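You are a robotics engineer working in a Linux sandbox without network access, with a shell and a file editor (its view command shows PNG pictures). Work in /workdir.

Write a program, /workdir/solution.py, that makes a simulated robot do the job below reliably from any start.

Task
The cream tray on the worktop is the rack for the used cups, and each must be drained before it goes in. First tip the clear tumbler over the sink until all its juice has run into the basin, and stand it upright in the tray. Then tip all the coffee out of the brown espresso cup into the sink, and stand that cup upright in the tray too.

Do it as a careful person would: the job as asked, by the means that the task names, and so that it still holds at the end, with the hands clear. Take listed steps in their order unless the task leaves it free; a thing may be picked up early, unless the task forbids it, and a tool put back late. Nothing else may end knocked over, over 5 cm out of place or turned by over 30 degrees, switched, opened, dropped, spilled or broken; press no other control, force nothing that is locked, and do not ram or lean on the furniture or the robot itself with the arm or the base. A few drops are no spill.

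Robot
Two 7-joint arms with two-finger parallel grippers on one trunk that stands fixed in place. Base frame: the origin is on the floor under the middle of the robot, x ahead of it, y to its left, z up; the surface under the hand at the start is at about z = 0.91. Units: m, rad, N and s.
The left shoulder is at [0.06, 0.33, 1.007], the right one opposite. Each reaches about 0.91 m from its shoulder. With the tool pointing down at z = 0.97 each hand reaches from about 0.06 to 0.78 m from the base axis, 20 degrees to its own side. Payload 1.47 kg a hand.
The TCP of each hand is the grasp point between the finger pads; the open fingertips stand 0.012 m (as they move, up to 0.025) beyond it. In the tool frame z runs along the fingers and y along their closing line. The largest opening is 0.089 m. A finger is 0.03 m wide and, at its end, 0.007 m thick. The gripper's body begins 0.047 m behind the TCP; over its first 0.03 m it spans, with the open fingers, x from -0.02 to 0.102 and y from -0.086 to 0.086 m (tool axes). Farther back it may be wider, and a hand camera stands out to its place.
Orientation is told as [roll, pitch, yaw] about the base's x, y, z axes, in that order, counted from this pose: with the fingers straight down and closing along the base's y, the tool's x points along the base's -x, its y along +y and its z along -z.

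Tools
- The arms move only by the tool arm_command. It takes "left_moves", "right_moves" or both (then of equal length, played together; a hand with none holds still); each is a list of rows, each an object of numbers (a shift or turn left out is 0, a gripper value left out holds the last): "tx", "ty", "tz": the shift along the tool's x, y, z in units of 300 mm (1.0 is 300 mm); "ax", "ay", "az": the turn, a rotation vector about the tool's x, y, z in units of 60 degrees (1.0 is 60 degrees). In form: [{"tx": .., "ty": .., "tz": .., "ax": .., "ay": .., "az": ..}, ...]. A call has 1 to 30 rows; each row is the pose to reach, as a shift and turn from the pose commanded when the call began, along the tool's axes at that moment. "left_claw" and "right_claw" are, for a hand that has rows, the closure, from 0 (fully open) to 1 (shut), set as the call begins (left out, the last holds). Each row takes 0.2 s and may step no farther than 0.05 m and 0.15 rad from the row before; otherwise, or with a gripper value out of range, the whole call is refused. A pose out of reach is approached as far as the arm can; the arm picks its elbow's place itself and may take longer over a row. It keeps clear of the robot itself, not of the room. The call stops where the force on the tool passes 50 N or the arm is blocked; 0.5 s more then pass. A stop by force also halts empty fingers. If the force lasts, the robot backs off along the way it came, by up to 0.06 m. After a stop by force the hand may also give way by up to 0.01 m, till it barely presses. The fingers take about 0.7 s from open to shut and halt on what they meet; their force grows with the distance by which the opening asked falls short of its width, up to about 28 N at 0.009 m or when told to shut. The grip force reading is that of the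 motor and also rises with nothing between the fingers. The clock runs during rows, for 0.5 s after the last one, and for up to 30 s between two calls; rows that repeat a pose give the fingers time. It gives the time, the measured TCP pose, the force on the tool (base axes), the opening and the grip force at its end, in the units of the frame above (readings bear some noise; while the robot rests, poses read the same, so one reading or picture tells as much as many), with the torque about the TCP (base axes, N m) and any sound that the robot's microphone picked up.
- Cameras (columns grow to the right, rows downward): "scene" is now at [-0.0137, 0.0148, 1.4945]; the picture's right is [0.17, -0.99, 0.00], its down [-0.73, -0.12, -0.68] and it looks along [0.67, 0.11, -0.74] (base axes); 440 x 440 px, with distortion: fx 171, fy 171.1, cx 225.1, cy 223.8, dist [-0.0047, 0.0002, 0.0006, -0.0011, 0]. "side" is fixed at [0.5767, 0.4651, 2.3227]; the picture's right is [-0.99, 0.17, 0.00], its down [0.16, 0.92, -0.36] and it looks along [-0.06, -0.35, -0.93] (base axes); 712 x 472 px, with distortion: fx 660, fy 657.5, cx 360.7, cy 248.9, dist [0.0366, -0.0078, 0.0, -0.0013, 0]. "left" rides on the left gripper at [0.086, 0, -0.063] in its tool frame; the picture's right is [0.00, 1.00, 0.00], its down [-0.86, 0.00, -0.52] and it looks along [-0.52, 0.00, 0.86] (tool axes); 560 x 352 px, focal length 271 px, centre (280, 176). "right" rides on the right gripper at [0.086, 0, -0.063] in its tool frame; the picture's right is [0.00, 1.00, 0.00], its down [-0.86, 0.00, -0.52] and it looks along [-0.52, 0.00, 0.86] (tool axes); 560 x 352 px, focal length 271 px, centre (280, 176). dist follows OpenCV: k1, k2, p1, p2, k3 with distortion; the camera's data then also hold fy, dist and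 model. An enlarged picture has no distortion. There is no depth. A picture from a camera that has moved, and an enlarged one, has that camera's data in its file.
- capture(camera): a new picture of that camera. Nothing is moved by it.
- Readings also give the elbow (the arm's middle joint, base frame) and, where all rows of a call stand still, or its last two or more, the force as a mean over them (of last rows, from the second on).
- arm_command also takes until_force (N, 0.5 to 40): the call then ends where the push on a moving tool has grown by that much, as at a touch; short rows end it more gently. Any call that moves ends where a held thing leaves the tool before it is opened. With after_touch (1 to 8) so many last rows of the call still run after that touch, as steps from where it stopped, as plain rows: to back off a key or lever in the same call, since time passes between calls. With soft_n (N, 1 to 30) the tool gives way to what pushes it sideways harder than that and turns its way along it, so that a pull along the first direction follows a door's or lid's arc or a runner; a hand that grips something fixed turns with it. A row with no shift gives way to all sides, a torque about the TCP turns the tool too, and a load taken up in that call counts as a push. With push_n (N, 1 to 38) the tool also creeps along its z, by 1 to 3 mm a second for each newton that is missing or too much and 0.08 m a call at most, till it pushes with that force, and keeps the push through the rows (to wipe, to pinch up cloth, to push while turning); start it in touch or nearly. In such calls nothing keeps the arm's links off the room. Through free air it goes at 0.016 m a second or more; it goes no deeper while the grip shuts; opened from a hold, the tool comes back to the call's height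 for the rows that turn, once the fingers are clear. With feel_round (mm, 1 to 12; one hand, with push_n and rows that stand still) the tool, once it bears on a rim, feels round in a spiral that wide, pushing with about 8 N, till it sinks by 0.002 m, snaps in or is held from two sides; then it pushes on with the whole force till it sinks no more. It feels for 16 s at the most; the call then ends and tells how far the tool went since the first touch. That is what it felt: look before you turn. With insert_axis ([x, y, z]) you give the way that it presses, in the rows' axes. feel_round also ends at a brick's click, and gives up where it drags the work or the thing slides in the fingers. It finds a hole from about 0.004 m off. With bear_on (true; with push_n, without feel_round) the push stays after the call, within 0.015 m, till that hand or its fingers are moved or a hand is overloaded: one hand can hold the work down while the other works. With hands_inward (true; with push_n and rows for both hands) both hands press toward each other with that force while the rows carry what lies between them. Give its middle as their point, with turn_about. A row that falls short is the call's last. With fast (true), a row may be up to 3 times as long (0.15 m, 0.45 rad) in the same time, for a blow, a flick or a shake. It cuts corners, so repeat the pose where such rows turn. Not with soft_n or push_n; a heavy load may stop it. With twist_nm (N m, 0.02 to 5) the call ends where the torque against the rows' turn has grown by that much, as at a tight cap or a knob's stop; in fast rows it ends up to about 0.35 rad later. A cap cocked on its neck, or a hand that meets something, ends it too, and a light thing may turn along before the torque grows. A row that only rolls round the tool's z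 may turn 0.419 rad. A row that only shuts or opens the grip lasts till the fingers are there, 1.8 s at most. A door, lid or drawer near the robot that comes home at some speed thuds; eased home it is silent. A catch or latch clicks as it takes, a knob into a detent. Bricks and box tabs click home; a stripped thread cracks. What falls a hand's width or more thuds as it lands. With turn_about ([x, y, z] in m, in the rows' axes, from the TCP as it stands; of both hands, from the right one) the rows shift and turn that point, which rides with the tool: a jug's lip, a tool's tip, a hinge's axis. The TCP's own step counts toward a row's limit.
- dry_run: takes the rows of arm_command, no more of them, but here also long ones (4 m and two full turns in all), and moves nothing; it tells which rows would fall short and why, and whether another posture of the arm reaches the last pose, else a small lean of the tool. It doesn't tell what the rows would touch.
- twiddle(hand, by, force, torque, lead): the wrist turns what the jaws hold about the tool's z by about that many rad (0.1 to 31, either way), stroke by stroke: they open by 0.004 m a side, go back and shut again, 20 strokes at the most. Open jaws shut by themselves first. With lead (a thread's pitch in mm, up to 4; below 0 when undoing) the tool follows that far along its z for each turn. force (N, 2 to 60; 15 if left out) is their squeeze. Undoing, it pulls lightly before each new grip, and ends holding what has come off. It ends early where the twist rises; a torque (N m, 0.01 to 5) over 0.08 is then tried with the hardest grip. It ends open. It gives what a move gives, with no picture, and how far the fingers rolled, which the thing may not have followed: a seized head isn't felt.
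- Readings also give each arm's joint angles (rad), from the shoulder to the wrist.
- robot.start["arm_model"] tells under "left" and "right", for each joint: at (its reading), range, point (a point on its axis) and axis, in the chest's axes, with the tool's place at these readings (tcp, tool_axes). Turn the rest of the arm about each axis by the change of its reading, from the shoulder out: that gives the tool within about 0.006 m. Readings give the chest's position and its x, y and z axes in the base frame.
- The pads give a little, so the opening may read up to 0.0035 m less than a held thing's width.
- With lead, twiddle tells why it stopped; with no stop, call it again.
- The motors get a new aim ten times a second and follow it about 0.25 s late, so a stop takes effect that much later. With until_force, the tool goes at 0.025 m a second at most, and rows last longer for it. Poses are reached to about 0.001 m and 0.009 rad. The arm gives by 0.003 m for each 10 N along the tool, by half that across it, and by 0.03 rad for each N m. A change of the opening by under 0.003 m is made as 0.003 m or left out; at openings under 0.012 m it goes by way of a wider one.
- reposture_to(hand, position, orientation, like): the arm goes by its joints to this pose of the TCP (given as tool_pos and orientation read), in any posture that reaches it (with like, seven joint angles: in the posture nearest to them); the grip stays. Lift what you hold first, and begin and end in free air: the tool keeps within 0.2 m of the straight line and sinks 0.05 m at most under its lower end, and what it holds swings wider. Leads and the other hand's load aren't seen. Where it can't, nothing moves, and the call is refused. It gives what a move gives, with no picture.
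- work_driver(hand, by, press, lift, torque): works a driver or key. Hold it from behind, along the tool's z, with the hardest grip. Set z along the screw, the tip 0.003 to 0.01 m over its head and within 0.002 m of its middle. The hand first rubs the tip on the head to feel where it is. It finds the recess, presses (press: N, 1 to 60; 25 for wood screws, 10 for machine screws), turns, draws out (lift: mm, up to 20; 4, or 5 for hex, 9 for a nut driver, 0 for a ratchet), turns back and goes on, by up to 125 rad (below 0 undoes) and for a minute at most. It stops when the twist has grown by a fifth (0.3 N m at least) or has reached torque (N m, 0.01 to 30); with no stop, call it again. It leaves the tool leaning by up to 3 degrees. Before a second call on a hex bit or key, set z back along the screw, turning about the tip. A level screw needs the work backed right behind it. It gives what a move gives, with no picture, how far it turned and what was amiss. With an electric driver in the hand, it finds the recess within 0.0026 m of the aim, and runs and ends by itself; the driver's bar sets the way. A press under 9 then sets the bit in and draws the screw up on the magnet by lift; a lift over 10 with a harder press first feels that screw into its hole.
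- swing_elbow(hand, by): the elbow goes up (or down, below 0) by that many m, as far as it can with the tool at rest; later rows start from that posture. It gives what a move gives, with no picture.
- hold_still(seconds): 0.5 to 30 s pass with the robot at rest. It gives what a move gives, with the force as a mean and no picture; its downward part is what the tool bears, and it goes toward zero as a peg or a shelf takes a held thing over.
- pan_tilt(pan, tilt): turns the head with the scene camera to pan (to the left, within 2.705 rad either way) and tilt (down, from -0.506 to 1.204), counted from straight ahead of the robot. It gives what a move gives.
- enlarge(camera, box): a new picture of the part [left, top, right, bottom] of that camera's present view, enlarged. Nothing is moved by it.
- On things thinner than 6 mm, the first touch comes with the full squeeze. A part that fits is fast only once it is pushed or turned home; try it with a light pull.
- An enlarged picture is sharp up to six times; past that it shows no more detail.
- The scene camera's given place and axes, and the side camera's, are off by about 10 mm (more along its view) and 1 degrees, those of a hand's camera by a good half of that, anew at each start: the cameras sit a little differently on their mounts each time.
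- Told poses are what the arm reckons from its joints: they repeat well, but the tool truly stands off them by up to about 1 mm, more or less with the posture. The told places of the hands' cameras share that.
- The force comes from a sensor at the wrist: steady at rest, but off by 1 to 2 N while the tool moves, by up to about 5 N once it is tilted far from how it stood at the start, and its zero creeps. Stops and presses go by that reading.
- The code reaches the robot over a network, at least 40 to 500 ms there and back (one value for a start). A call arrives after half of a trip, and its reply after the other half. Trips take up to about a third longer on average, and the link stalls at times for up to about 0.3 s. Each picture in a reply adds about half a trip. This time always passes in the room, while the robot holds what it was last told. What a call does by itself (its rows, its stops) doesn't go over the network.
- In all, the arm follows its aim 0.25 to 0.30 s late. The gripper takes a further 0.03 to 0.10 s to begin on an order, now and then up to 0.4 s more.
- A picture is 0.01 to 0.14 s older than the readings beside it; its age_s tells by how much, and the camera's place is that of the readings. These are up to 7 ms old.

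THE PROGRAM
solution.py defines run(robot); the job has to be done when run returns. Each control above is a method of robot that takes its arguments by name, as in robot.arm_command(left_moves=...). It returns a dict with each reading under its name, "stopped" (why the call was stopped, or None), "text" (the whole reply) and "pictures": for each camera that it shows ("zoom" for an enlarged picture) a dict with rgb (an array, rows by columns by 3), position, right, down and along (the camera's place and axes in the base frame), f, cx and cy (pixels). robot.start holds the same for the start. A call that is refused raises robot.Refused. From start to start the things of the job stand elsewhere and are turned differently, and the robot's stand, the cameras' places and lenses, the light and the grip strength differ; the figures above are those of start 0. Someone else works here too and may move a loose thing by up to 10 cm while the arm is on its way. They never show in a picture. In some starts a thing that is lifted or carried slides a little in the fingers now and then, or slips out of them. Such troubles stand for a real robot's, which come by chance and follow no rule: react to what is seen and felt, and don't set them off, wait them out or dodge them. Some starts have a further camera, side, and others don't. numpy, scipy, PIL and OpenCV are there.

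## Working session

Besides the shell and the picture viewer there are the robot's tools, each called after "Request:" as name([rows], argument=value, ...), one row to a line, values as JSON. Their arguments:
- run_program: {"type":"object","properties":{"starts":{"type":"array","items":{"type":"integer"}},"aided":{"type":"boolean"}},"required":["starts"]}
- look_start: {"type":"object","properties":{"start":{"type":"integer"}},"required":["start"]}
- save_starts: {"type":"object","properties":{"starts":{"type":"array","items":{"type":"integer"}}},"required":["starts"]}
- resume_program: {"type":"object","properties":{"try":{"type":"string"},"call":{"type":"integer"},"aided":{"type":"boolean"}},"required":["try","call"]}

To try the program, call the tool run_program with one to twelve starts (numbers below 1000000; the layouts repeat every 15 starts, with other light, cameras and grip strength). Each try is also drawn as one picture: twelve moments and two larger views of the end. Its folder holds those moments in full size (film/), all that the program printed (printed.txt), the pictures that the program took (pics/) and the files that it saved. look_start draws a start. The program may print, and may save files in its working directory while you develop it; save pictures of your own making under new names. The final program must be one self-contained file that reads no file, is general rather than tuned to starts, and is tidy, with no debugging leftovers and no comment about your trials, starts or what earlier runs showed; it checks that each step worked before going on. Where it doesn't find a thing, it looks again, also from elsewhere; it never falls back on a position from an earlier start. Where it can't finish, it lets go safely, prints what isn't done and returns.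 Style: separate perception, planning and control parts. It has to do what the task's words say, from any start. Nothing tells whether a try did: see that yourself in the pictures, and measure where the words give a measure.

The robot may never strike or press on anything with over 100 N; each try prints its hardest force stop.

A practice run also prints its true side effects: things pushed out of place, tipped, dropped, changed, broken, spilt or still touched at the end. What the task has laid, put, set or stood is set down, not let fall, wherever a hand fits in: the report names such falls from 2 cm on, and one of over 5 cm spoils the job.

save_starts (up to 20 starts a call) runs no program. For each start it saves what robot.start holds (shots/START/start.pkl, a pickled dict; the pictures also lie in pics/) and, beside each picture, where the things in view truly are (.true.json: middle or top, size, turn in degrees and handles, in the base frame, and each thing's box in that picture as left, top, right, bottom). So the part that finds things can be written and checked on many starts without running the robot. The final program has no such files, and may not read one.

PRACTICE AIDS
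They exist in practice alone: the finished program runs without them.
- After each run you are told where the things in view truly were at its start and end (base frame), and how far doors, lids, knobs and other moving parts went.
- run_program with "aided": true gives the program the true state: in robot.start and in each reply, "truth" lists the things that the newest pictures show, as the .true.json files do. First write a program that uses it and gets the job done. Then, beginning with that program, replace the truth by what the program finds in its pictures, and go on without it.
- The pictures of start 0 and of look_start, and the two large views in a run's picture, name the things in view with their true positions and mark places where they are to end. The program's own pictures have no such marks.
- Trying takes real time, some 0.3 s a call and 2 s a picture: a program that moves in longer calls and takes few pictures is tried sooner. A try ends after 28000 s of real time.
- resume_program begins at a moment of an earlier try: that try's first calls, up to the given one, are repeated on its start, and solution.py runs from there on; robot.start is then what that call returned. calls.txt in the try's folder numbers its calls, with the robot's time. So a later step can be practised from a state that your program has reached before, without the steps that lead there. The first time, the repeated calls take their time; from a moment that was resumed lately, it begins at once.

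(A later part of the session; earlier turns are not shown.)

```bash
cd /workdir && cat src/20_plan.py
```

```text
# ======================================================================================
# Planning
# ======================================================================================

APPROACH = 0.075            # the length of the last straight move onto a vessel
FULL_TILT = deg(116)
LIP_ANGLE = deg(35)         # of the pouring lip from the closing line: the stream just misses the
                            # lower finger, and the vessel's weight hardly twists it between the pads
STREAM_THROW = 0.045        # how far past the lip the stream may come down
BASIN_MARGINS = (0.10, 0.08)
JOINT_MARGINS = np.array([0.6, 0.1, 0.6, 0.08, 0.2, 0.1, 0.1])  # wide where the shoulder would wind itself up
ARM_CLEARANCE = 0.015
CARRY_LIFT = 0.015          # a vessel is carried this low, so that it stays on its foot should it slip
CARRY_MARGIN = 0.012        # and this far from what it passes
CARRY_SLOPE = 1.5
HUB = np.array([0.42, -0.2])  # over this place the arm is folded and can set out in any direction


def hanging(down, heading):
    """The tool's axes such that `down` (tool frame) points down and the fingers point along `heading`."""
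    ahead = unit(EZ - down * down[2])
    in_tool = np.array([ahead, np.cross(-down, ahead), -down])
    return np.column_stack([level(heading), level(heading + np.pi / 2), EZ]) @ in_tool


def leaning(heading, pitch):
    """The tool's axes with the fingers `pitch` off the vertical and the camera on top."""
    return hanging(np.array([-np.sin(pitch), 0.0, np.cos(pitch)]), heading)


def backed_off(pose, distance=APPROACH):
    """The pose drawn back and up, halfway between the tool's axis and the vertical."""
    return pose.moved(distance * unit(EZ - pose.R[:, 2]))


def raised(pose, z):
    return Pose(at_height(pose.p, max(z, pose.p[2])), pose.R)


def sample_path(poses, step, swing, ramp=1.0):
    """Poses along a chain of straight moves, at most `step` and `swing` apart, eased over `ramp` samples."""
    legs = [(a, b.p - a.p, turn_vector(a.R.T @ b.R)) for a, b in zip(poses, poses[1:])]
    lengths = np.array([max(np.linalg.norm(shift) / step, np.linalg.norm(twist) / swing, 1e-6)
                        for _, shift, twist in legs])
    ends = np.cumsum(lengths)
    count = max(1, int(ends[-1]))
    while True:
        index = np.arange(count)
        speeds = np.minimum(1.0, np.minimum(index + 1, count - index) / ramp)
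        if speeds.sum() >= ends[-1]:
            break
        count += 1
    samples = []
    for done in np.cumsum(speeds) / speeds.sum() * ends[-1]:
        leg = min(np.searchsorted(ends, done), len(legs) - 1)
        start, shift, twist = legs[leg]
        part = 1 - (ends[leg] - done) / lengths[leg]
        samples.append(Pose(start.p + part * shift, start.R @ turn(part * twist)))
    return samples


def legs(poses, length):
    """A path cut into even stretches of about this length at the most."""
    samples = sample_path(poses, length / 16, 0.04)
    return [samples[part[0]:part[-1] + 1] for part in np.array_split(range(len(samples)), -(-len(samples) // 16))]


def hand_balls(gap):
    """Balls (x, y, z, radius) that cover the hand at this opening, in the tool's frame."""
    tip = fingertip(gap)
    pad = gap / 2
    finger = [(x, pad + 0.004, tip - 0.004, 0.004) for x in (-0.011, 0.0, 0.011)]
    finger += [(x, pad + 0.008, tip - back, 0.008) for x in (-0.007, 0.007) for back in (0.016, 0.028, 0.04, 0.052)]
    finger += [(0.0, y, z, 0.013) for y, z in np.linspace((pad + 0.012, tip - 0.058), (0.074, tip - 0.082), 3)]
    finger += [(0.0, 0.06, -0.09, 0.014)]
    body = [(x, y, -0.057, 0.01) for x in (-0.01, 0.0, 0.01) for y in np.linspace(-0.042, 0.042, 9)]
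    body += [(0.0, y, -0.085, 0.029) for y in (-0.026, 0.0, 0.026)]
    body += [(0.0, y, -0.12, 0.036) for y in (-0.018, 0.018)]
    body += [(0.0, 0.0, -0.155, 0.047), (0.0, 0.0, -0.195, 0.05), (0.0, 0.0, -0.247, 0.058)]
    fittings = [(0.098, 0.0, -0.082, 0.03), (0.062, 0.0, -0.105, 0.014),
                (-0.046, 0.0, -0.095, 0.02), (-0.046, 0.0, -0.115, 0.02)]
    return np.array(finger + [(x, -y, z, r) for x, y, z, r in finger] + body + fittings)


def loaded_balls(held):
    """Balls that cover the hand and outline the vessel that it holds, in the tool's frame."""
    return np.vstack([hand_balls(2 * held.vessel.rim_radius), np.pad(held.outline(), ((0, 0), (0, 1)))])


def body_post(thing):
    return Post(thing.foot[:2], thing.vessel.rim_radius, thing.rim[2] - WORKTOP)


def handle_blocks(thing):
    if thing.handle is None:
        return []
    return [Block(thing.foot + 0.04 * level(thing.handle) + 0.031 * EZ, thing.handle, np.array([0.011, 0.005, 0.02]))]


def vessel_shapes(thing):
    if thing.vessel.has_handle and thing.handle is None:
        return [replace(body_post(thing), radius=HANDLE_REACH)]
    return [body_post(thing)] + handle_blocks(thing)


def tray_walls(tray):
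    walls = []
    for axis, side in product((0, 1), (-1, 1)):
        middle, half = np.zeros(2), tray.half.copy()
        middle[axis], half[axis] = side * (tray.half[axis] - TRAY_WALL / 2), TRAY_WALL / 2
        walls.append(Block(at_height(tray.to_base(middle), WORKTOP), tray.yaw, at_height(half, TRAY_HEIGHT + 0.003)))
    return walls


def fixtures(basin):
    """The tap, the wall and the wall cupboard, which are built in around the basin."""
    spans = [((0.03, 0.25), (-0.02, 0.02), (0.22, 0.39)),       # the spout
             ((0.20, 0.27), (-0.09, 0.03), (0.0, 0.30)),        # its column and lever
             ((0.30, 0.60), (-2.0, 2.0), (0.0, 2.0)),           # the wall
             ((-0.04, 0.40), (-2.0, -0.38), (0.49, 2.0))]       # the cupboard
    return [Block(at_height(basin.to_base(span.mean(axis=1)[:2]), WORKTOP + span[2].mean()),
                  basin.yaw, np.ptp(span, axis=1) / 2) for span in np.array(spans)]


def obstacles(scene, without=None):
    """Everything known to stand in the way, apart from one vessel."""
    shapes = list(scene.clutter)
    if scene.basin is not None:
        shapes += fixtures(scene.basin)
    if scene.tray is not None:
        shapes += tray_walls(scene.tray)
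    for vessel, thing in scene.vessels.items():
        if vessel is not without:
            shapes += vessel_shapes(thing)
    return shapes


def balls_along(poses, balls):
    return np.array([np.column_stack([pose.to_base(balls[:, :3]), balls[:, 3]]) for pose in poses])


def clearance(balls, shapes):
    return min([np.min(shape.distance(balls[..., :3]) - balls[..., 3]) for shape in shapes], default=1.0)


def headroom(balls):
    return np.min(balls[..., 2] - balls[..., 3]) - WORKTOP


def cheapest_route(places, costs, reach, start, goal):
    """The cheapest chain of places, in steps within reach, given the cost per length at each."""
    tree = cKDTree(places)
    a, b = tree.query_pairs(reach, output_type="ndarray").T
    weights = np.linalg.norm(places[a] - places[b], axis=1) * (costs[a] + costs[b])
    first, last = tree.query([start, goal])[1]
    _, onward = dijkstra(coo_matrix((weights, (a, b)), shape=(len(places),) * 2), directed=False,
                         indices=last, return_predecessors=True)
    route = [first]
    while route[-1] != last:
        route.append(onward[route[-1]])
    return places[route]


def cheapest_first(options, penalty):
    """The options of (cost, option) pairs, by cost plus penalty. A penalty of None rules one out."""
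    queue = [(cost, index, False) for index, (cost, _) in enumerate(options)]
    heapify(queue)
    while queue:
        cost, index, rated = heappop(queue)
        if rated:
            yield options[index][1]
        elif (extra := penalty(options[index][1])) is not None:
            heappush(queue, (cost + extra, index, True))


def crowding(room, least, wanted=0.025):
    """The penalty for having only so much room."""
    return max(0.0, wanted - room) / 0.004 if room > least else None


class Chain:
    """The arm's kinematics. Like the robot, it follows a path with the least joint motion."""

    def __init__(self, model, chest):
        self.zero = np.array(model["at"])
        self.range = np.array(model["range"])
        self.points = chest.to_base(np.array(model["point"]))
        self.axes = np.array([unit(axis) for axis in np.array(model["axis"]) @ chest.R.T])
        self.tool = Pose(chest.to_base(np.array(model["tcp"])), chest.R @ np.array(model["tool_axes"]).T)
        self.shoulder = self.points[0]

    def forward(self, joints):
        """The tool's pose, and a point on each joint's axis with that axis."""
        R, shift = np.eye(3), np.zeros(3)
        points, axes = np.empty((7, 3)), np.empty((7, 3))
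        for i, angle in enumerate(joints - self.zero):
            points[i], axes[i] = R @ self.points[i] + shift, R @ self.axes[i]
            R = R @ turn(angle * self.axes[i])
            shift = points[i] - R @ self.points[i]
        return Pose(R @ self.tool.p + shift, R @ self.tool.R), points, axes

    def follow(self, joints, poses):
        """Balls that cover the forearm and wrist along a path, or None if the arm cannot follow it."""
        low = np.minimum(self.range[:, 0] + JOINT_MARGINS, joints - 0.02)
        high = np.maximum(self.range[:, 1] - JOINT_MARGINS, joints + 0.02)
        balls = []
        for goal in poses:
            for _ in range(12):
                pose, points, axes = self.forward(joints)
                error = np.r_[goal.p - pose.p, turn_vector(goal.R @ pose.R.T)]
                if np.linalg.norm(error) < 0.002:
                    break
                jacobian = np.vstack([np.cross(axes, pose.p - points).T, axes.T])
                step = jacobian.T @ np.linalg.solve(jacobian @ jacobian.T + 1e-4 * np.eye(6), error)
                joints = joints + step * min(1.0, 0.2 / np.abs(step).max())
            else:
                return None
            if np.any(joints < low) or np.any(joints > high):
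                return None
            # The forearm bows out to one side, along the axis of the wrist's bend.
            elbow, wrist, bow = points[3], points[5], -axes[5]
            balls.append([(*(elbow + part * (wrist - elbow) + aside * bow), radius) for part, aside, radius in (
                (1.0, 0.0, 0.055), (1.0, 0.05, 0.052), (1.0, 0.09, 0.048), (0.85, 0.1, 0.045), (0.7, 0.1, 0.045),
                (0.55, 0.1, 0.045), (0.4, 0.06, 0.05), (0.2, 0.02, 0.055), (0.0, 0.0, 0.07))])
        return np.array(balls)


class LowCarry:
    """Ways that keep a held vessel just over the worktop, and take it round things rather than over them."""

    CELL = 0.015

    def __init__(self, scene, held, start, goal):
        self.scene, self.shapes, self.start, self.goal = scene, obstacles(scene), start, goal
        self.low = WORKTOP + CARRY_LIFT - held.foot @ held.axis
        self.balls = balls_along([Pose(self.low * EZ, start.R)], loaded_balls(held))[0]
        self.twist = wrap(bearing(goal.R[:, 2]) - bearing(start.R[:, 2]))

    def lifts(self, places, angles, margins):
        """How far the hand, turned by these angles at these places, must rise to pass over what it comes near."""
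        spun = np.outer(np.exp(1j * angles), self.balls[:, :2] @ [1, 1j]) + (places @ [1, 1j])[:, None]
        grounded = np.dstack([spun.real, spun.imag, np.full(spun.shape, WORKTOP)])
        radii, lifts = self.balls[:, 3], np.zeros(len(places))
        for shape in self.shapes:
            near = shape.distance(grounded) - radii < np.reshape(margins, (-1, 1))
            lifts = np.maximum(lifts, np.max(near * (shape.top + CARRY_MARGIN - self.balls[:, 2] + radii), axis=1))
        return lifts

    def hazards(self, places, lifts):
        """The cost per length of being there, which grows with the way that the vessel could fall."""
        falls = np.clip(CARRY_LIFT + lifts, 0.08 * (self.scene.footing(places) < 0.015), 0.2)
        return 1 + (falls / 0.02) ** 2

    def route(self):
        ends = np.array([self.start.p[:2], self.goal.p[:2]])
        xs, ys = map(np.arange, ends.min(axis=0) - 0.16, ends.max(axis=0) + 0.16, (self.CELL, self.CELL))
        places = lattice(xs, ys)
        done, left = (np.linalg.norm(places - end, axis=1) for end in ends)
        costs = self.hazards(places, self.lifts(places, self.twist * done / (done + left + 1e-6), CARRY_MARGIN + 0.006))
        costs = ndimage.gaussian_filter(costs.reshape(len(ys), len(xs)), 0.7).ravel()
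        corners = [ends[0], *cheapest_route(places, costs, 2.3 * self.CELL, *ends)[1:-1], ends[1]]
        steps = sample_path([Pose(at_height(place, 0.0), np.eye(3)) for place in corners], 0.008, 1.0)
        smooth = ndimage.gaussian_filter1d([pose.p[:2] for pose in steps], 1.5, axis=0, mode="nearest")
        return np.vstack([ends[0], smooth[:-1], ends[1]])

    def paths(self):
        """Paths along the best route. They differ in when and how far the hand turns on its way."""
        route = self.route()
        along = np.r_[0, np.cumsum(np.linalg.norm(np.diff(route, axis=0), axis=1))]
        part = along / max(along[-1], 1e-6)
        margins = np.minimum(0.4 * np.minimum(along, along[-1] - along), CARRY_MARGIN)
        options = []
        for delay, swerve in product((1.0, 0.5, 2.0), (0.0, 0.3, -0.3, 0.6, -0.6, 0.9, -0.9)):
            angles = self.twist * part ** delay + swerve * np.sin(np.pi * part)
            lifts = ndimage.maximum_filter1d(self.lifts(route, angles, margins), 3)
            cost = np.mean(self.hazards(route, lifts)) + abs(swerve) + 0.2 * (delay != 1.0)
            options.append((cost, angles, self.low + lifts))
        for _, angles, heights in sorted(options, key=lambda option: option[0]):
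            heights[[0, -1]] = np.maximum(heights[[0, -1]], [self.start.p[2], self.goal.p[2]])
            heights = np.max(heights - CARRY_SLOPE * np.abs(along - along[:, None]), axis=1)
            yield [Pose(at_height(place, z), turn(angle * EZ) @ self.start.R)
                   for place, z, angle in zip(route, heights, angles)] + [self.goal]


class Planner:
    """Proposes paths from the arm's present state, best first. A path is a list of tool poses."""

    def __init__(self, chain, scene, pose, joints):
        self.chain, self.scene, self.pose, self.joints = chain, scene, pose, joints

    def outward(self, point):
        """The heading in which the arm reaches a point most easily."""
        return bearing(point[:2] - self.chain.shoulder[:2])

    def arm_passes(self, path, shapes):
        balls = self.chain.follow(self.joints, sample_path([self.pose] + path, 0.04, 0.2))
        return balls is not None and min(clearance(balls, shapes), headroom(balls)) >= ARM_CLEARANCE

    def stopovers(self, goal):
        """Lists of poses to pass on the way: none, one nearer the robot, or one that unwinds the shoulder."""
        yield []
        halfway = Pose((self.pose.p + goal.p) / 2, self.pose.R @ turn(turn_vector(self.pose.R.T @ goal.R) / 2))
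        yield [halfway.moved(-0.12 * level(self.outward(halfway.p)))]
        hub = Pose(at_height(HUB, goal.p[2]), hanging(-EZ @ goal.R, self.outward(HUB) - deg(10)))
        yield [Pose(at_height(self.pose.p, goal.p[2]), hub.R), halfway._replace(R=hub.R)]
        yield [hub]

    def crossings(self, goal, stopovers, balls, shapes):
        """Clear ways to a pose that go up, across and down again, the lower ones first."""
        ends = min(clearance(balls_along([self.pose, goal], balls), shapes), 0.03)
        for z in goal.p[2] + np.arange(0.0, 0.2, 0.03):
            path = [Pose(at_height(pose.p, z), pose.R) for pose in stopovers + [goal]] + [goal]
            if self.pose.p[2] < z:
                path.insert(0, raised(self.pose, z))
            swept = balls_along(sample_path([self.pose] + path, 0.015, 0.1), balls)
            if clearance(swept, shapes) >= 0.8 * ends - 0.002:
                yield path

    def way_to(self, goal, balls, shapes, then=()):
        """A crossing that the whole arm can make and go on from, or None."""
        for stopovers in self.stopovers(goal):
            for path in islice(self.crossings(goal, stopovers, balls, shapes), 2):
                if self.arm_passes(path + list(then), shapes):
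                    return path
        return None

    def carries(self, held, sequels):
        """Plans that bring a held vessel to the first of some poses and go on through them, low ways first."""
        shapes, balls = obstacles(self.scene), loaded_balls(held)
        sequels, again = tee(sequels)
        for goal, *sequel in islice(sequels, 6):
            for path in LowCarry(self.scene, held, self.pose, goal).paths():
                swept = balls_along(sample_path(path, 0.01, 0.1), balls)
                if clearance(swept, shapes) > 0 and self.arm_passes(path + sequel, shapes):
                    yield path, [goal, *sequel]
                    break
        for goal, *sequel in islice(again, 30):
            path = self.way_to(goal, balls, shapes, sequel)
            if path is not None:
                yield path, [goal, *sequel]

    def grasps(self, thing):
        """Plans to take a vessel: the way to the pose before it, and the stroke onto it."""
        vessel = thing.vessel
        others = obstacles(self.scene, without=vessel)
        opened, shut = hand_balls(OPEN_GAP), hand_balls(2 * vessel.rim_radius - 0.003)
        palm = opened[opened[:, 2] < -0.05]

        def penalty(grasp):
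            if min(clearance(balls_along([grasp], palm), [body_post(thing)]), headroom(balls_along([grasp], shut))) < 0.003:
                return None
            stroke = [backed_off(grasp, back) for back in (0.0, 0.015, 0.035, APPROACH)]
            swept = np.vstack([balls_along(stroke, opened), balls_along([grasp], shut)])
            parts = [crowding(clearance(swept, others), 0.002), crowding(2 * clearance(swept, handle_blocks(thing)), 0.004)]
            return None if None in parts else sum(parts)

        options = []
        for aside, pitch, higher in product(deg(np.arange(-100, 101, 5)), deg([45, 38, 30]), (0.0, 0.004, 0.008)):
            heading = self.outward(thing.foot) + aside
            centre = thing.rim - (vessel.grip_depth - higher) * EZ - 0.004 * level(heading)
            cost = (abs(aside) / deg(60)) ** 2 + (deg(45) - pitch) / deg(12) + higher / 0.008
            cost += 0.4 * abs(wrap(heading - bearing(self.pose.R[:, 2])))
            options.append((cost, Pose(centre, leaning(heading, pitch))))
        for grasp in islice(cheapest_first(options, penalty), 80):
            path = self.way_to(backed_off(grasp), opened, others + vessel_shapes(thing), [grasp, grasp.moved(0.08 * EZ)])
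            if path is not None:
                yield path, [grasp]

    def tipping(self, held, heading, side, margin, rise):
        """The poses that tip a held vessel, step by step, with its lip over the basin."""
        basin, vessel = self.scene.basin, held.vessel
        away = unit(np.cross(held.axis, EY))
        spout = side * np.cos(LIP_ANGLE) * np.cross(held.axis, away) + np.sin(LIP_ANGLE) * away
        lip = held.rim + vessel.rim_radius * spout

        def axes(tilt):
            return hanging(np.sin(tilt) * spout - np.cos(tilt) * held.axis, heading)

        throw = STREAM_THROW * basin.to_local(basin.centre + unit((axes(np.pi / 2) @ held.axis)[:2]))
        room = basin.half - margin
        spot = basin.to_base(np.clip(basin.to_local(self.chain.shoulder[:2]),
                                     -room - np.minimum(throw, 0), room - np.maximum(throw, 0)))
        low = WORKTOP + 0.035 - held.foot @ held.axis
        return [Pose(at_height(spot - (axes(tilt) @ lip)[:2],
                               low + rise * np.interp(tilt, [deg(45), FULL_TILT], [0, 1]) ** 1.2), axes(tilt))
                for tilt in np.linspace(0, FULL_TILT, 21)]

    def pours(self, held):
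        """Plans to drain a vessel: the way to the basin, and the poses that tip it."""
        shapes, balls = obstacles(self.scene), loaded_balls(held)
        outward = self.outward(self.scene.basin.centre)

        def is_clear(poses):
            swept = balls_along(poses, balls)
            return clearance(swept, shapes) > 0.03 and headroom(swept) > 0.02

        options = product(np.arange(0.09, 0.23, 0.03), BASIN_MARGINS, deg([0, -15, 15]), (1, -1))
        return self.carries(held, filter(is_clear, (self.tipping(held, outward + aside, side, margin, rise)
                                                    for rise, margin, aside, side in options)))

    def room_to_let_go(self, held, pose, rise):
        """The room that the hand has to come down by `rise` to a pose, open and draw back."""
        opening = balls_along([backed_off(pose, back) for back in (0.0, 0.025, 0.05, APPROACH)], hand_balls(OPEN_GAP))
        lowering = balls_along([pose.moved(part * rise * EZ) for part in (0.0, 0.5, 1.0)], loaded_balls(held))
        return clearance(np.vstack([opening.reshape(-1, 4), lowering.reshape(-1, 4)]), obstacles(self.scene))

    def set_downs(self, held, spots, rise):
        """Plans for (cost, place, heading) spots: the way to the pose `rise` above, and the stroke down and back."""
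        options = []
        for cost, place, heading in spots:
            R = hanging(-held.axis, heading)
            options.append((cost, Pose(at_height(place, self.scene.floor(place)) - R @ held.foot, R)))
        poses = cheapest_first(options, lambda pose: crowding(self.room_to_let_go(held, pose, rise), 0.004))
        return self.carries(held, ([pose.moved(rise * EZ), pose, backed_off(pose)] for pose in poses))

    def placings(self, held):
        """Set-downs in the tray. Its far half is filled first."""
        tray = self.scene.tray
        racked = [thing for thing in self.scene.vessels.values() if self.scene.in_tray(thing.foot)]
        far = np.sign(tray.to_local(tray.centre + level(self.outward(tray.centre))[:2])[0]) or 1.0
        wanted = -np.sign(tray.to_local(racked[0].foot[:2])[0]) if racked else far
        spots = []
        for along, across, aside in product(np.arange(-0.09, 0.091, 0.015), (0.0, -0.02, 0.02), deg(np.arange(-60, 61, 10))):
            if racked or abs(along) > 0.04:
                place = tray.to_base(np.array([along, across]))
                cost = (abs(aside) / deg(45)) ** 2 + abs(along - 0.06 * wanted) / 0.04 + abs(across) / 0.03
                spots.append((cost, place, self.outward(place) + aside))
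        return self.set_downs(held, spots, TRAY_HEIGHT + 0.008)

    def rests(self, held):
        """Set-downs on the bare worktop, the nearest first."""
        here, steps = self.pose.to_base(held.foot)[:2], np.arange(-0.24, 0.241, 0.02)
        heading = bearing(self.pose.R[:, 2])
        spots = [(np.linalg.norm(place - here) / 0.003, place, heading) for place in here + lattice(steps, steps)
                 if self.scene.footing(place) > held.vessel.foot_radius and not self.scene.in_tray(place)]
        return self.set_downs(held, spots, CARRY_LIFT)
```

```bash
cd /workdir && cat src/10_see.py
```

```text
# ======================================================================================
# Perception
# ======================================================================================

NOMINAL_MOUNT = Pose(np.array([0.086, 0.0, -0.063]), turn(deg(-31.14) * EY) @ turn(deg(90) * EZ))
# Edges of an open finger's silhouette, in the tool's frame: from, to, outward.
FINGER_EDGES = np.array([
    [(0.011, 0.0445, 0.012), (-0.011, 0.0445, 0.012), (0, 0, 1)],
    [(-0.015, 0.0445, 0.008), (-0.015, 0.0445, -0.025), (-1, 0, 0)],
    [(0.015, 0.0515, 0.011), (0.015, 0.0515, -0.002), (0, 1, 0)],
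    [(0.015, 0.048, 0.012), (0.015, 0.0505, 0.012), (0, 0, 1)]])
FLANGE = np.array([[-0.23, -0.268], [0.28, 0.268]])     # the sink's outer edge, from the middle of the basin
SEARCHED = np.array([[0.2, -0.9], [1.1, 0.8]])          # the part of the worktop that is looked at
KETTLE_RADIUS = 0.088
MOVED = 0.012                                           # a thing seen farther than this from its place has moved
# The middle line of a cup's handle: out from its axis, and up from its foot.
HANDLE_LINE = np.array([(0.036, 0.047), (0.040, 0.046), (0.044, 0.043), (0.047, 0.037), (0.046, 0.030), (0.042, 0.023)])


class Outline(NamedTuple):
    """Points on the edges of a model, with the edge's direction and the way out at each."""
    points: np.ndarray
    along: np.ndarray
    outward: np.ndarray

    def placed(self, pose):
        return Outline(pose.to_base(self.points), self.along @ pose.R.T, self.outward @ pose.R.T)

    def only(self, chosen):
        return Outline(*(part[chosen] for part in self))


def straight_outline(edges, spacing):
    """The outline of (from, to, outward) edges."""
    rows = [(point, unit(end - start), outward) for start, end, outward in edges
            for point in np.linspace(start, end, 2 + int(np.linalg.norm(end - start) / spacing))]
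    return Outline(*np.array(rows).transpose(1, 0, 2))


def ring_outline(radius, axis=EZ, count=72):
    spokes = circle(np.zeros(3), axis, 1.0, round_angles(count))
    return Outline(radius * spokes, np.cross(axis, spokes), spokes)


def box_outline(low, high, corner, spacing):
    """The outline of a level rectangle, without its rounded corners."""
    (x0, y0), (x1, y1) = low, high
    edges = [[(x, y0 + corner, 0), (x, y1 - corner, 0), way * EX] for x, way in ((x0, -1), (x1, 1))]
    edges += [[(x0 + corner, y, 0), (x1 - corner, y, 0), way * EY] for y, way in ((y0, -1), (y1, 1))]
    return straight_outline(np.array(edges), spacing)


def sample(image, pixels):
    """The image's values at (column, row) places."""
    places = np.moveaxis(pixels[..., ::-1] - 0.5, -1, 0)
    return ndimage.map_coordinates(image, places, order=1, mode="nearest")


class View:
    """A picture of a hand's camera, with the camera's true place and the pixels that show the room."""

    def __init__(self, picture, mount):
        told = Pose(np.array(picture["position"]), np.column_stack([picture[k] for k in ("right", "down", "along")]))
        self.tool = told.then(NOMINAL_MOUNT.inverse())
        self.camera = self.tool.then(mount)
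        self.focal, self.centre = picture["f"], np.array([picture["cx"], picture["cy"]])
        self.rgb = np.asarray(picture["rgb"])

        rgb = cv2.GaussianBlur(self.rgb.astype(np.float32), (0, 0), 0.7)
        grey = rgb.mean(axis=2)
        low, high = np.percentile(grey, [50, 85])
        red, green, blue = np.moveaxis(rgb / np.median(rgb[(grey >= low) & (grey <= high)], axis=0), 2, 0)
        self.bright = (red + green + blue) / 3
        self.red = red - green
        self.warm = np.log((red + 0.03) / (green + 0.03))
        self.green = np.log((green + 0.05) / (np.maximum(red, blue) + 0.05))
        # Shade is yellower than full light; the second term takes that out.
        self.cream = np.log(((red + green) / 2 + 0.08) / (blue + 0.08)) + 0.3 * np.log(np.clip(self.bright, 0.4, 1.1))

        self.free = np.zeros(grey.shape, np.uint8)
        self.free[3:-3, 3:-3] = 1

    def beyond_hand(self, gap, held=None):
        """The same view without the pixels that the fingers and what they hold cover."""
        tip = fingertip(gap)
        pad = list(product((-0.016, 0.016), (gap / 2 - 0.0005, gap / 2 + 0.012), (tip + 0.001, -0.05)))
        link = list(product((-0.016, 0.016), (gap / 2, gap / 2 + 0.045), (tip - 0.036, -0.05)))
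        parts = [np.array(corners) * [1, side, 1] for corners in (pad, link) for side in (-1, 1)]
        if held is not None:
            parts.append(held.outline(0.003))
        return self.without([self.tool.to_base(part) for part in parts])

    def without(self, bodies):
        """The same view without the pixels that some bodies cover, each given by points on it."""
        view = copy(self)
        for points in bodies:
            view.free = view.free * ~self.cover(points)
        return view

    def project(self, points):
        ahead = self.camera.to_tool(points)
        return self.centre + self.focal * ahead[..., :2] / np.maximum(ahead[..., 2:], 0.01)

    def on_level(self, pixels, z):
        """Where (x, y) the rays through some pixels meet a level plane below the camera."""
        rays = np.column_stack([(pixels - self.centre) / self.focal, np.ones(len(pixels))]) @ self.camera.R.T
        return self.camera.p[:2] + rays[:, :2] * (self.camera.p[2] - z) / np.maximum(-rays[:, 2:], 0.1)

    def cover(self, points):
        """The pixels within the convex outline of some points."""
        mask = np.zeros(self.free.shape, np.uint8)
        cv2.fillConvexPoly(mask, cv2.convexHull(np.clip(self.project(points), -5000, 5000).astype(np.int32)), 1)
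        return mask > 0

    def trace(self, outline):
        """An outline's pixels and its outward normals in the picture."""
        pixels = self.project(outline.points)
        along = self.project(outline.points + 1e-4 * outline.along) - pixels
        outward = self.project(outline.points + 1e-4 * outline.outward) - pixels
        normals = along[..., ::-1] * [1, -1] / (np.linalg.norm(along, axis=-1, keepdims=True) + 1e-9)
        return pixels, normals * np.sign(np.sum(normals * outward, axis=-1, keepdims=True))


def dark_inside(inner, _, outer):
    return outer - inner


def light_inside(inner, _, outer):
    return inner - outer


def dark_line(inner, on, outer):
    return np.minimum(inner, outer) - on


def pale_rim(inner, on, outer):
    return np.minimum(on - inner, on - outer + 0.12)


class Look(NamedTuple):
    """How an outline shows: in which image, by what contrast across it, and how faintly at the least."""
    image: np.ndarray
    contrast: callable
    faintest: float
    width: float = 0.0      # of the outline itself


class Fit(NamedTuple):
    params: np.ndarray
    seen: float             # the part of the outline that is in view
    support: float          # the part of that which lies on an edge of the picture

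    def holds(self, seen=0.5, support=0.7):
        return self.seen >= seen and self.support >= support


def contrasts(view, look, outline, offsets):
    """An outline's pixels, normals and visibility, and its contrast when shifted outward by each offset."""
    pixels, normals = view.trace(outline)
    depth = np.maximum(view.camera.to_tool(outline.points)[:, 2], 0.01)
    span = np.maximum(1.5, look.width * view.focal / depth)[:, None]
    probes = [pixels[:, None] + (offsets + side * span)[..., None] * normals[:, None] for side in (-1, 0, 1)]
    seen = np.all([sample(view.free, pixels + side * span * normals) > 0 for side in (-1, 1)], axis=0)
    return pixels, normals, seen, look.contrast(*(sample(look.image, probe) for probe in probes))


def fit_outline(view, look, model, start, spread, reach):
    """Moves a model (parameters -> outline) onto the edges of a picture, searching ever less far."""
    params = start = np.array(start, float)
    depth = np.median(view.camera.to_tool(model(start).points)[:, 2])
    for farthest in np.geomspace(np.clip(reach * view.focal / max(depth, 0.05), 2, 40), 2, 4):
        offsets = np.linspace(-farthest, farthest, 41)
        pixels, normals, seen, strength = contrasts(view, look, model(params), offsets)
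        found = seen & (strength.max(axis=1) > look.faintest)
        edges = pixels + offsets[strength.argmax(axis=1), None] * normals

        def misses(guess):
            off = np.sum((view.project(model(guess).points) - edges) * normals, axis=1)
            return np.r_[off[found], (guess - start) / spread]

        params = least_squares(misses, params, loss="soft_l1", f_scale=0.5, x_scale=spread, max_nfev=15).x
    _, _, seen, strength = contrasts(view, look, model(params), np.array([-1.0, 0.0, 1.0]))
    return Fit(params, seen.mean(), np.sum(seen & (strength.max(axis=1) > look.faintest)) / max(seen.sum(), 1))


def best_shift(view, look, outline, shifts):
    """Of many shifts of an outline, the one with the most contrast."""
    many = Outline((outline.points + shifts[:, None]).reshape(-1, 3),
                   *(np.tile(part, (len(shifts), 1)) for part in outline[1:]))
    _, _, seen, strength = contrasts(view, look, many, np.zeros(1))
    scores = seen * np.clip(strength[:, 0], -look.faintest, 3 * look.faintest)
    return shifts[scores.reshape(len(shifts), -1).sum(axis=1).argmax()]


def lattice(*axes):
    return np.stack(np.meshgrid(*axes), axis=-1).reshape(-1, len(axes))


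def search(view, look, outlines, z, slack=1, count=3):
    """The places (x, y, index of the outline) at which level outlines at one height match a picture best."""
    rows, columns = view.free.shape
    corners = view.on_level(lattice([0, columns], [0, rows]), z)
    low, high = np.clip([corners.min(axis=0), corners.max(axis=0)], *SEARCHED)
    cell = 1.5 * (view.camera.p[2] - z) / view.focal
    if np.any(high - low < 4 * cell):
        return []
    xs, ys = np.meshgrid(*map(np.arange, low, high, (cell, cell)), indexing="ij")
    pixels = view.project(np.dstack([xs, ys, np.full(xs.shape, z)]))
    image, free = sample(look.image, pixels), ndimage.minimum_filter(sample(view.free, pixels), 3)

    # The contrast across an edge at every place, for each of a few directions of that edge.
    span, border = max(1.2, look.width / cell), int(max(abs(o.points).max() for o in outlines) / cell) + 1
    across = []
    for angle in round_angles(16):
        inner, outer = (ndimage.shift(image, side * span * level(angle)[:2], order=1, mode="nearest") for side in (1, -1))
        strength = np.clip(look.contrast(inner, image, outer), 0, 2 * look.faintest) * free
        across.append(np.pad(ndimage.maximum_filter(strength, 2 * slack + 1), border))

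    scores = np.zeros((len(outlines), *xs.shape), np.float32)
    for score, outline in zip(scores, outlines):
        for (i, j), outward in zip(np.round(outline.points[:, :2] / cell).astype(int) + border, outline.outward):
            score += across[round(bearing(outward) * 8 / np.pi) % 16][i:i + xs.shape[0], j:j + xs.shape[1]]
    best, places = ndimage.gaussian_filter(scores.max(axis=0), slack), []
    for _ in range(count):
        i, j = np.unravel_index(best.argmax(), best.shape)
        places.append((xs[i, j], ys[i, j], scores[:, i, j].argmax()))
        best[np.hypot(xs - xs[i, j], ys - ys[i, j]) < 0.02] = -1
    return places


def find_mount(pictures):
    """Where a hand's camera truly sits, from the open fingers in its pictures; None if they are not made out."""
    view = View(dict(pictures[0], rgb=np.max([picture["rgb"] for picture in pictures], axis=0)), NOMINAL_MOUNT)
    look = Look(view.bright, dark_inside, 0.12)
    fingers = straight_outline(np.vstack([FINGER_EDGES, FINGER_EDGES * [1, -1, 1]]), 0.002)

    def true_mount(error):
        return NOMINAL_MOUNT.then(Pose(error[:3], turn(error[3:])))

    def model(error):
        return fingers.placed(view.camera.then(true_mount(error).inverse()))

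    steps = np.arange(-0.014, 0.0141, 0.001)
    shifts = lattice(steps, steps, 1.5 * steps[::2]) @ view.camera.R.T
    shift = best_shift(view, look._replace(width=0.001), model(np.zeros(6)), shifts)
    fit = fit_outline(view, look, model, np.r_[-shift @ view.camera.R, 0, 0, 0], np.repeat([0.01, 0.004], 3), 0.002)
    return true_mount(fit.params) if fit.support > 0.7 else None


def level_pose(x, y, z, yaw=0.0):
    return Pose(np.array([x, y, z]), turn(yaw * EZ))


def ring_values(view, image, centre, axis, radii):
    """An image's values on some rings about an axis, as far as they are in view."""
    pixels = view.project(np.vstack([circle(centre, axis, radius, round_angles(36)) for radius in radii]))
    return sample(image, pixels)[sample(view.free, pixels) > 0]


def find_basin(view):
    """The basin's opening, from the sink's dark flange; None if that is not made out."""
    look, flange = Look(view.bright, dark_inside, 0.1), box_outline(*FLANGE, 0.02, 0.02)
    yaws = deg(np.arange(-20, 21, 2))
    x, y, index = search(view, look, [flange.placed(level_pose(0, 0, 0, yaw)) for yaw in yaws], WORKTOP)[0]
    fit = fit_outline(view, look, lambda at: flange.placed(level_pose(*at)),
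                      [x, y, WORKTOP, yaws[index]], [0.02, 0.02, 0.003, 0.05], 0.012)
    return Rectangle(fit.params[:2], fit.params[3], BASIN_HALF) if fit.holds(seen=0.65, support=0.75) else None


def tray_look(view):
    return Look(view.cream, light_inside, 0.05, 0.003)


def fit_tray(view, start):
    """A fit of the cream tray's silhouette: x, y and yaw."""
    top = box_outline(-TRAY_HALF, TRAY_HALF, 0.012, 0.01)
    placed = top.placed(level_pose(start[0], start[1], WORKTOP + TRAY_HEIGHT, start[2]))
    wall_shows = np.sum((view.camera.p - placed.points) * placed.outward, axis=1) > 0.02
    silhouette = top._replace(points=top.points - np.outer(wall_shows, (TRAY_HEIGHT - 0.004) * EZ))
    return fit_outline(view, tray_look(view),
                       lambda at: silhouette.placed(level_pose(at[0], at[1], WORKTOP + TRAY_HEIGHT, at[2])),
                       start, [0.01, 0.01, 0.05], 0.018)


def search_tray(view):
    """The best fit of the tray anywhere in the picture, or None."""
    top, yaws = box_outline(-TRAY_HALF, TRAY_HALF, 0.012, 0.02), deg(np.arange(-90, 90, 4))
    places = search(view, tray_look(view), [top.placed(level_pose(0, 0, 0, yaw)) for yaw in yaws],
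                    WORKTOP + TRAY_HEIGHT, slack=2)
    fits = [fit_tray(view, (x, y, yaws[index])) for x, y, index in places]
    return max((fit for fit in fits if fit.holds(seen=0.7, support=0.75)), key=lambda fit: fit.support, default=None)


def update_tray(view, scene):
    """Follows the tray from where it was, and searches for it if it is not there."""
    old, fit = scene.tray, None
    if old is not None:
        fit = fit_tray(view, (*old.centre, old.yaw))
        if fit.seen < 0.15:
            return
    if fit is None or fit.support < 0.78 or scene.tray_in_doubt:
        fit = search_tray(view)
    scene.tray_in_doubt = fit is None
    if fit is not None:
        scene.tray = Rectangle(fit.params[:2], fit.params[2], TRAY_HALF)
        corners = scene.tray.to_base(lattice([-1, 1], [-1, 1]) * TRAY_HALF)
        scene.changes += old is None or np.abs(old.margin(corners)).max() > MOVED


def rim_look(view, vessel):
    """How a standing vessel's rim shows, and the radius at which it does."""
    if vessel is TUMBLER:
        return Look(view.bright, dark_line, 0.07, 0.0022), 0.0376
    if vessel is CUP:
        return Look(view.bright - 2 * view.red, dark_inside, 0.2), 0.0313
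    return Look(view.bright, pale_rim, 0.04, 0.003), 0.0303


def fit_rim(view, vessel, start):
    """A fit of a standing vessel's rim: its middle."""
    look, radius = rim_look(view, vessel)
    ring = ring_outline(radius)
    if vessel is CUP:   # on the near side its rim hardly stands out from its own wall
        ring = ring.only(np.sum((view.camera.p - start - ring.points) * ring.outward, axis=1) < 0.03)
    return fit_outline(view, look, lambda at: ring.placed(level_pose(*at)), start, [0.005, 0.005, 0.001], 0.004)


def has_colour(view, vessel, rim):
    """Whether the inside of a rim has this vessel's colour."""
    bright, warm = (ring_values(view, image, rim, EZ, (0.01, 0.02, 0.026)) for image in (view.bright, view.warm))
    if vessel is CUP:
        return np.median(bright) < 0.3 and np.percentile(warm, 75) > 0.25
    return np.median(bright) > 0.27 and (vessel is TUMBLER or np.percentile(warm, 75) < 0.12)


def find_handle(view, foot):
    """The bearing of the brown cup's handle, or None where it does not show plainly."""
    shows = view.without([Standing(CUP, foot).outline(0.002)]).free
    brown = np.clip(view.warm / 0.25, 0, 1) * (view.bright < 0.6)
    angles = round_angles(120)
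    pixels = view.project(foot + np.array([HANDLE_LINE @ [level(angle), EZ] for angle in angles]))
    scores = np.sum(sample(shows, pixels) * (sample(brown, pixels) - 0.4), axis=1)
    scores = ndimage.gaussian_filter1d(scores, 1, mode="wrap")
    return wrap(angles[scores.argmax()]) if scores.max() > 0.3 else None


def rim_fits(view, scene, vessel):
    """Fits of a vessel's rim: first at its last place, then at the best matches in the picture."""
    def fit_at(place):
        return fit_rim(view, vessel, at_height(place, scene.floor(place) + vessel.height))

    if vessel in scene.vessels:
        again = fit_at(scene.vessels[vessel].foot)
        yield again
        if again.seen < 0.5 and vessel is WHITE_CUP:
            return
    look, radius = rim_look(view, vessel)
    for place in search(view, look, [ring_outline(radius, count=48)], WORKTOP + vessel.height, count=4):
        yield fit_at(np.array(place[:2]))


def update_vessel(view, scene, vessel):
    """Follows a standing vessel or finds it anew; tells whether the picture shows it."""
    if vessel is WHITE_CUP:     # its pale rim is easily mistaken for a part of the others
        view = view.without([thing.outline() for thing in scene.vessels.values() if thing.vessel is not vessel])
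    for fit in rim_fits(view, scene, vessel):
        foot = at_height(fit.params, scene.floor(fit.params))
        if (fit.holds(support=0.8 if vessel is WHITE_CUP else 0.65) and has_colour(view, vessel, fit.params)
                and (scene.basin is None or scene.footing(foot[:2]) > 0)):
            old = scene.vessels.get(vessel)
            moved = old is None or np.linalg.norm(foot - old.foot) > MOVED
            handle = find_handle(view, foot) if vessel is CUP else None
            scene.vessels[vessel] = Standing(vessel, foot, old.handle if handle is None and not moved else handle)
            scene.changes += moved
            return True
    return False


def find_kettles(view):
    """The kettle, from the near half of its black base."""
    look, ring = Look(np.minimum(view.bright, 0.45), dark_inside, 0.12), ring_outline(KETTLE_RADIUS)
    for x, y, _ in search(view, look, [ring], WORKTOP + 0.005):
        half = ring.only(ring.outward[:, :2] @ unit(view.camera.p[:2] - (x, y)) > 0.1)
        fit = fit_outline(view, look, lambda at: half.placed(level_pose(*at, WORKTOP + 0.005)),
                          (x, y), [0.02, 0.02], 0.015)
        if fit.holds(seen=0.7, support=0.6):
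            return [Post(fit.params, KETTLE_RADIUS + 0.01, 0.25)]
    return []


def find_bottles(view):
    """Green things, each taken to be as big as the soap bottle."""
    green = ndimage.binary_opening((view.green > 0.2) & (view.free > 0))
    labels, count = ndimage.label(ndimage.binary_dilation(green, iterations=6))
    posts = []
    for label in range(1, count + 1):
        pixels = np.argwhere(green & (labels == label))[:, ::-1]
        if len(pixels) > 100:
            spokes = view.on_level(pixels, WORKTOP) - view.camera.p[:2]
            reach = np.linalg.norm(spokes, axis=1).min() + 0.025
            posts.append(Post(view.camera.p[:2] + reach * unit(spokes.mean(axis=0)), 0.05, 0.18))
    return posts


def update_clutter(view, scene):
    for post in find_kettles(view) + find_bottles(view):
        if all(np.linalg.norm(post.centre - known.centre) > 0.025 for known in scene.clutter):
            scene.clutter.append(post)


def fit_held(view, held):
    """A fit of a held vessel's rim: its middle in the tool's frame."""
    if held.vessel is TUMBLER:
        look, radius = Look(np.log(view.bright + 0.1), light_inside, 0.2), 0.0363
    else:
        look, radius = Look(view.warm, light_inside, 0.12), 0.0313
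    ring = ring_outline(radius, held.axis)

    def fit_from(slide):
        return fit_outline(view, look, lambda rim: ring.placed(Pose(rim, np.eye(3))).placed(view.tool),
                           held.rim + slide, [0.005, 0.002, 0.005], 0.003)

    unmoved = fit_from(0.0)
    if unmoved.support > 0.85:
        return unmoved
    slides = lattice([0.0, -0.008, 0.008], np.arange(-0.048, 0.017, 0.008)) @ [np.cross(EY, held.axis), held.axis]
    return max([unmoved, *map(fit_from, slides)], key=lambda fit: fit.support)


def holds_liquid(view, held):
    """Whether a pool covers the bottom of an upright held vessel: orange in the clear one, black in the brown one."""
    bottom = view.tool.to_base(held.foot + 0.012 * held.axis)
    warm = np.median(ring_values(view, view.warm, bottom, EZ, (0.003, 0.007, 0.011)))
    return warm > 0.25 if held.vessel is TUMBLER else warm < 0.095
```

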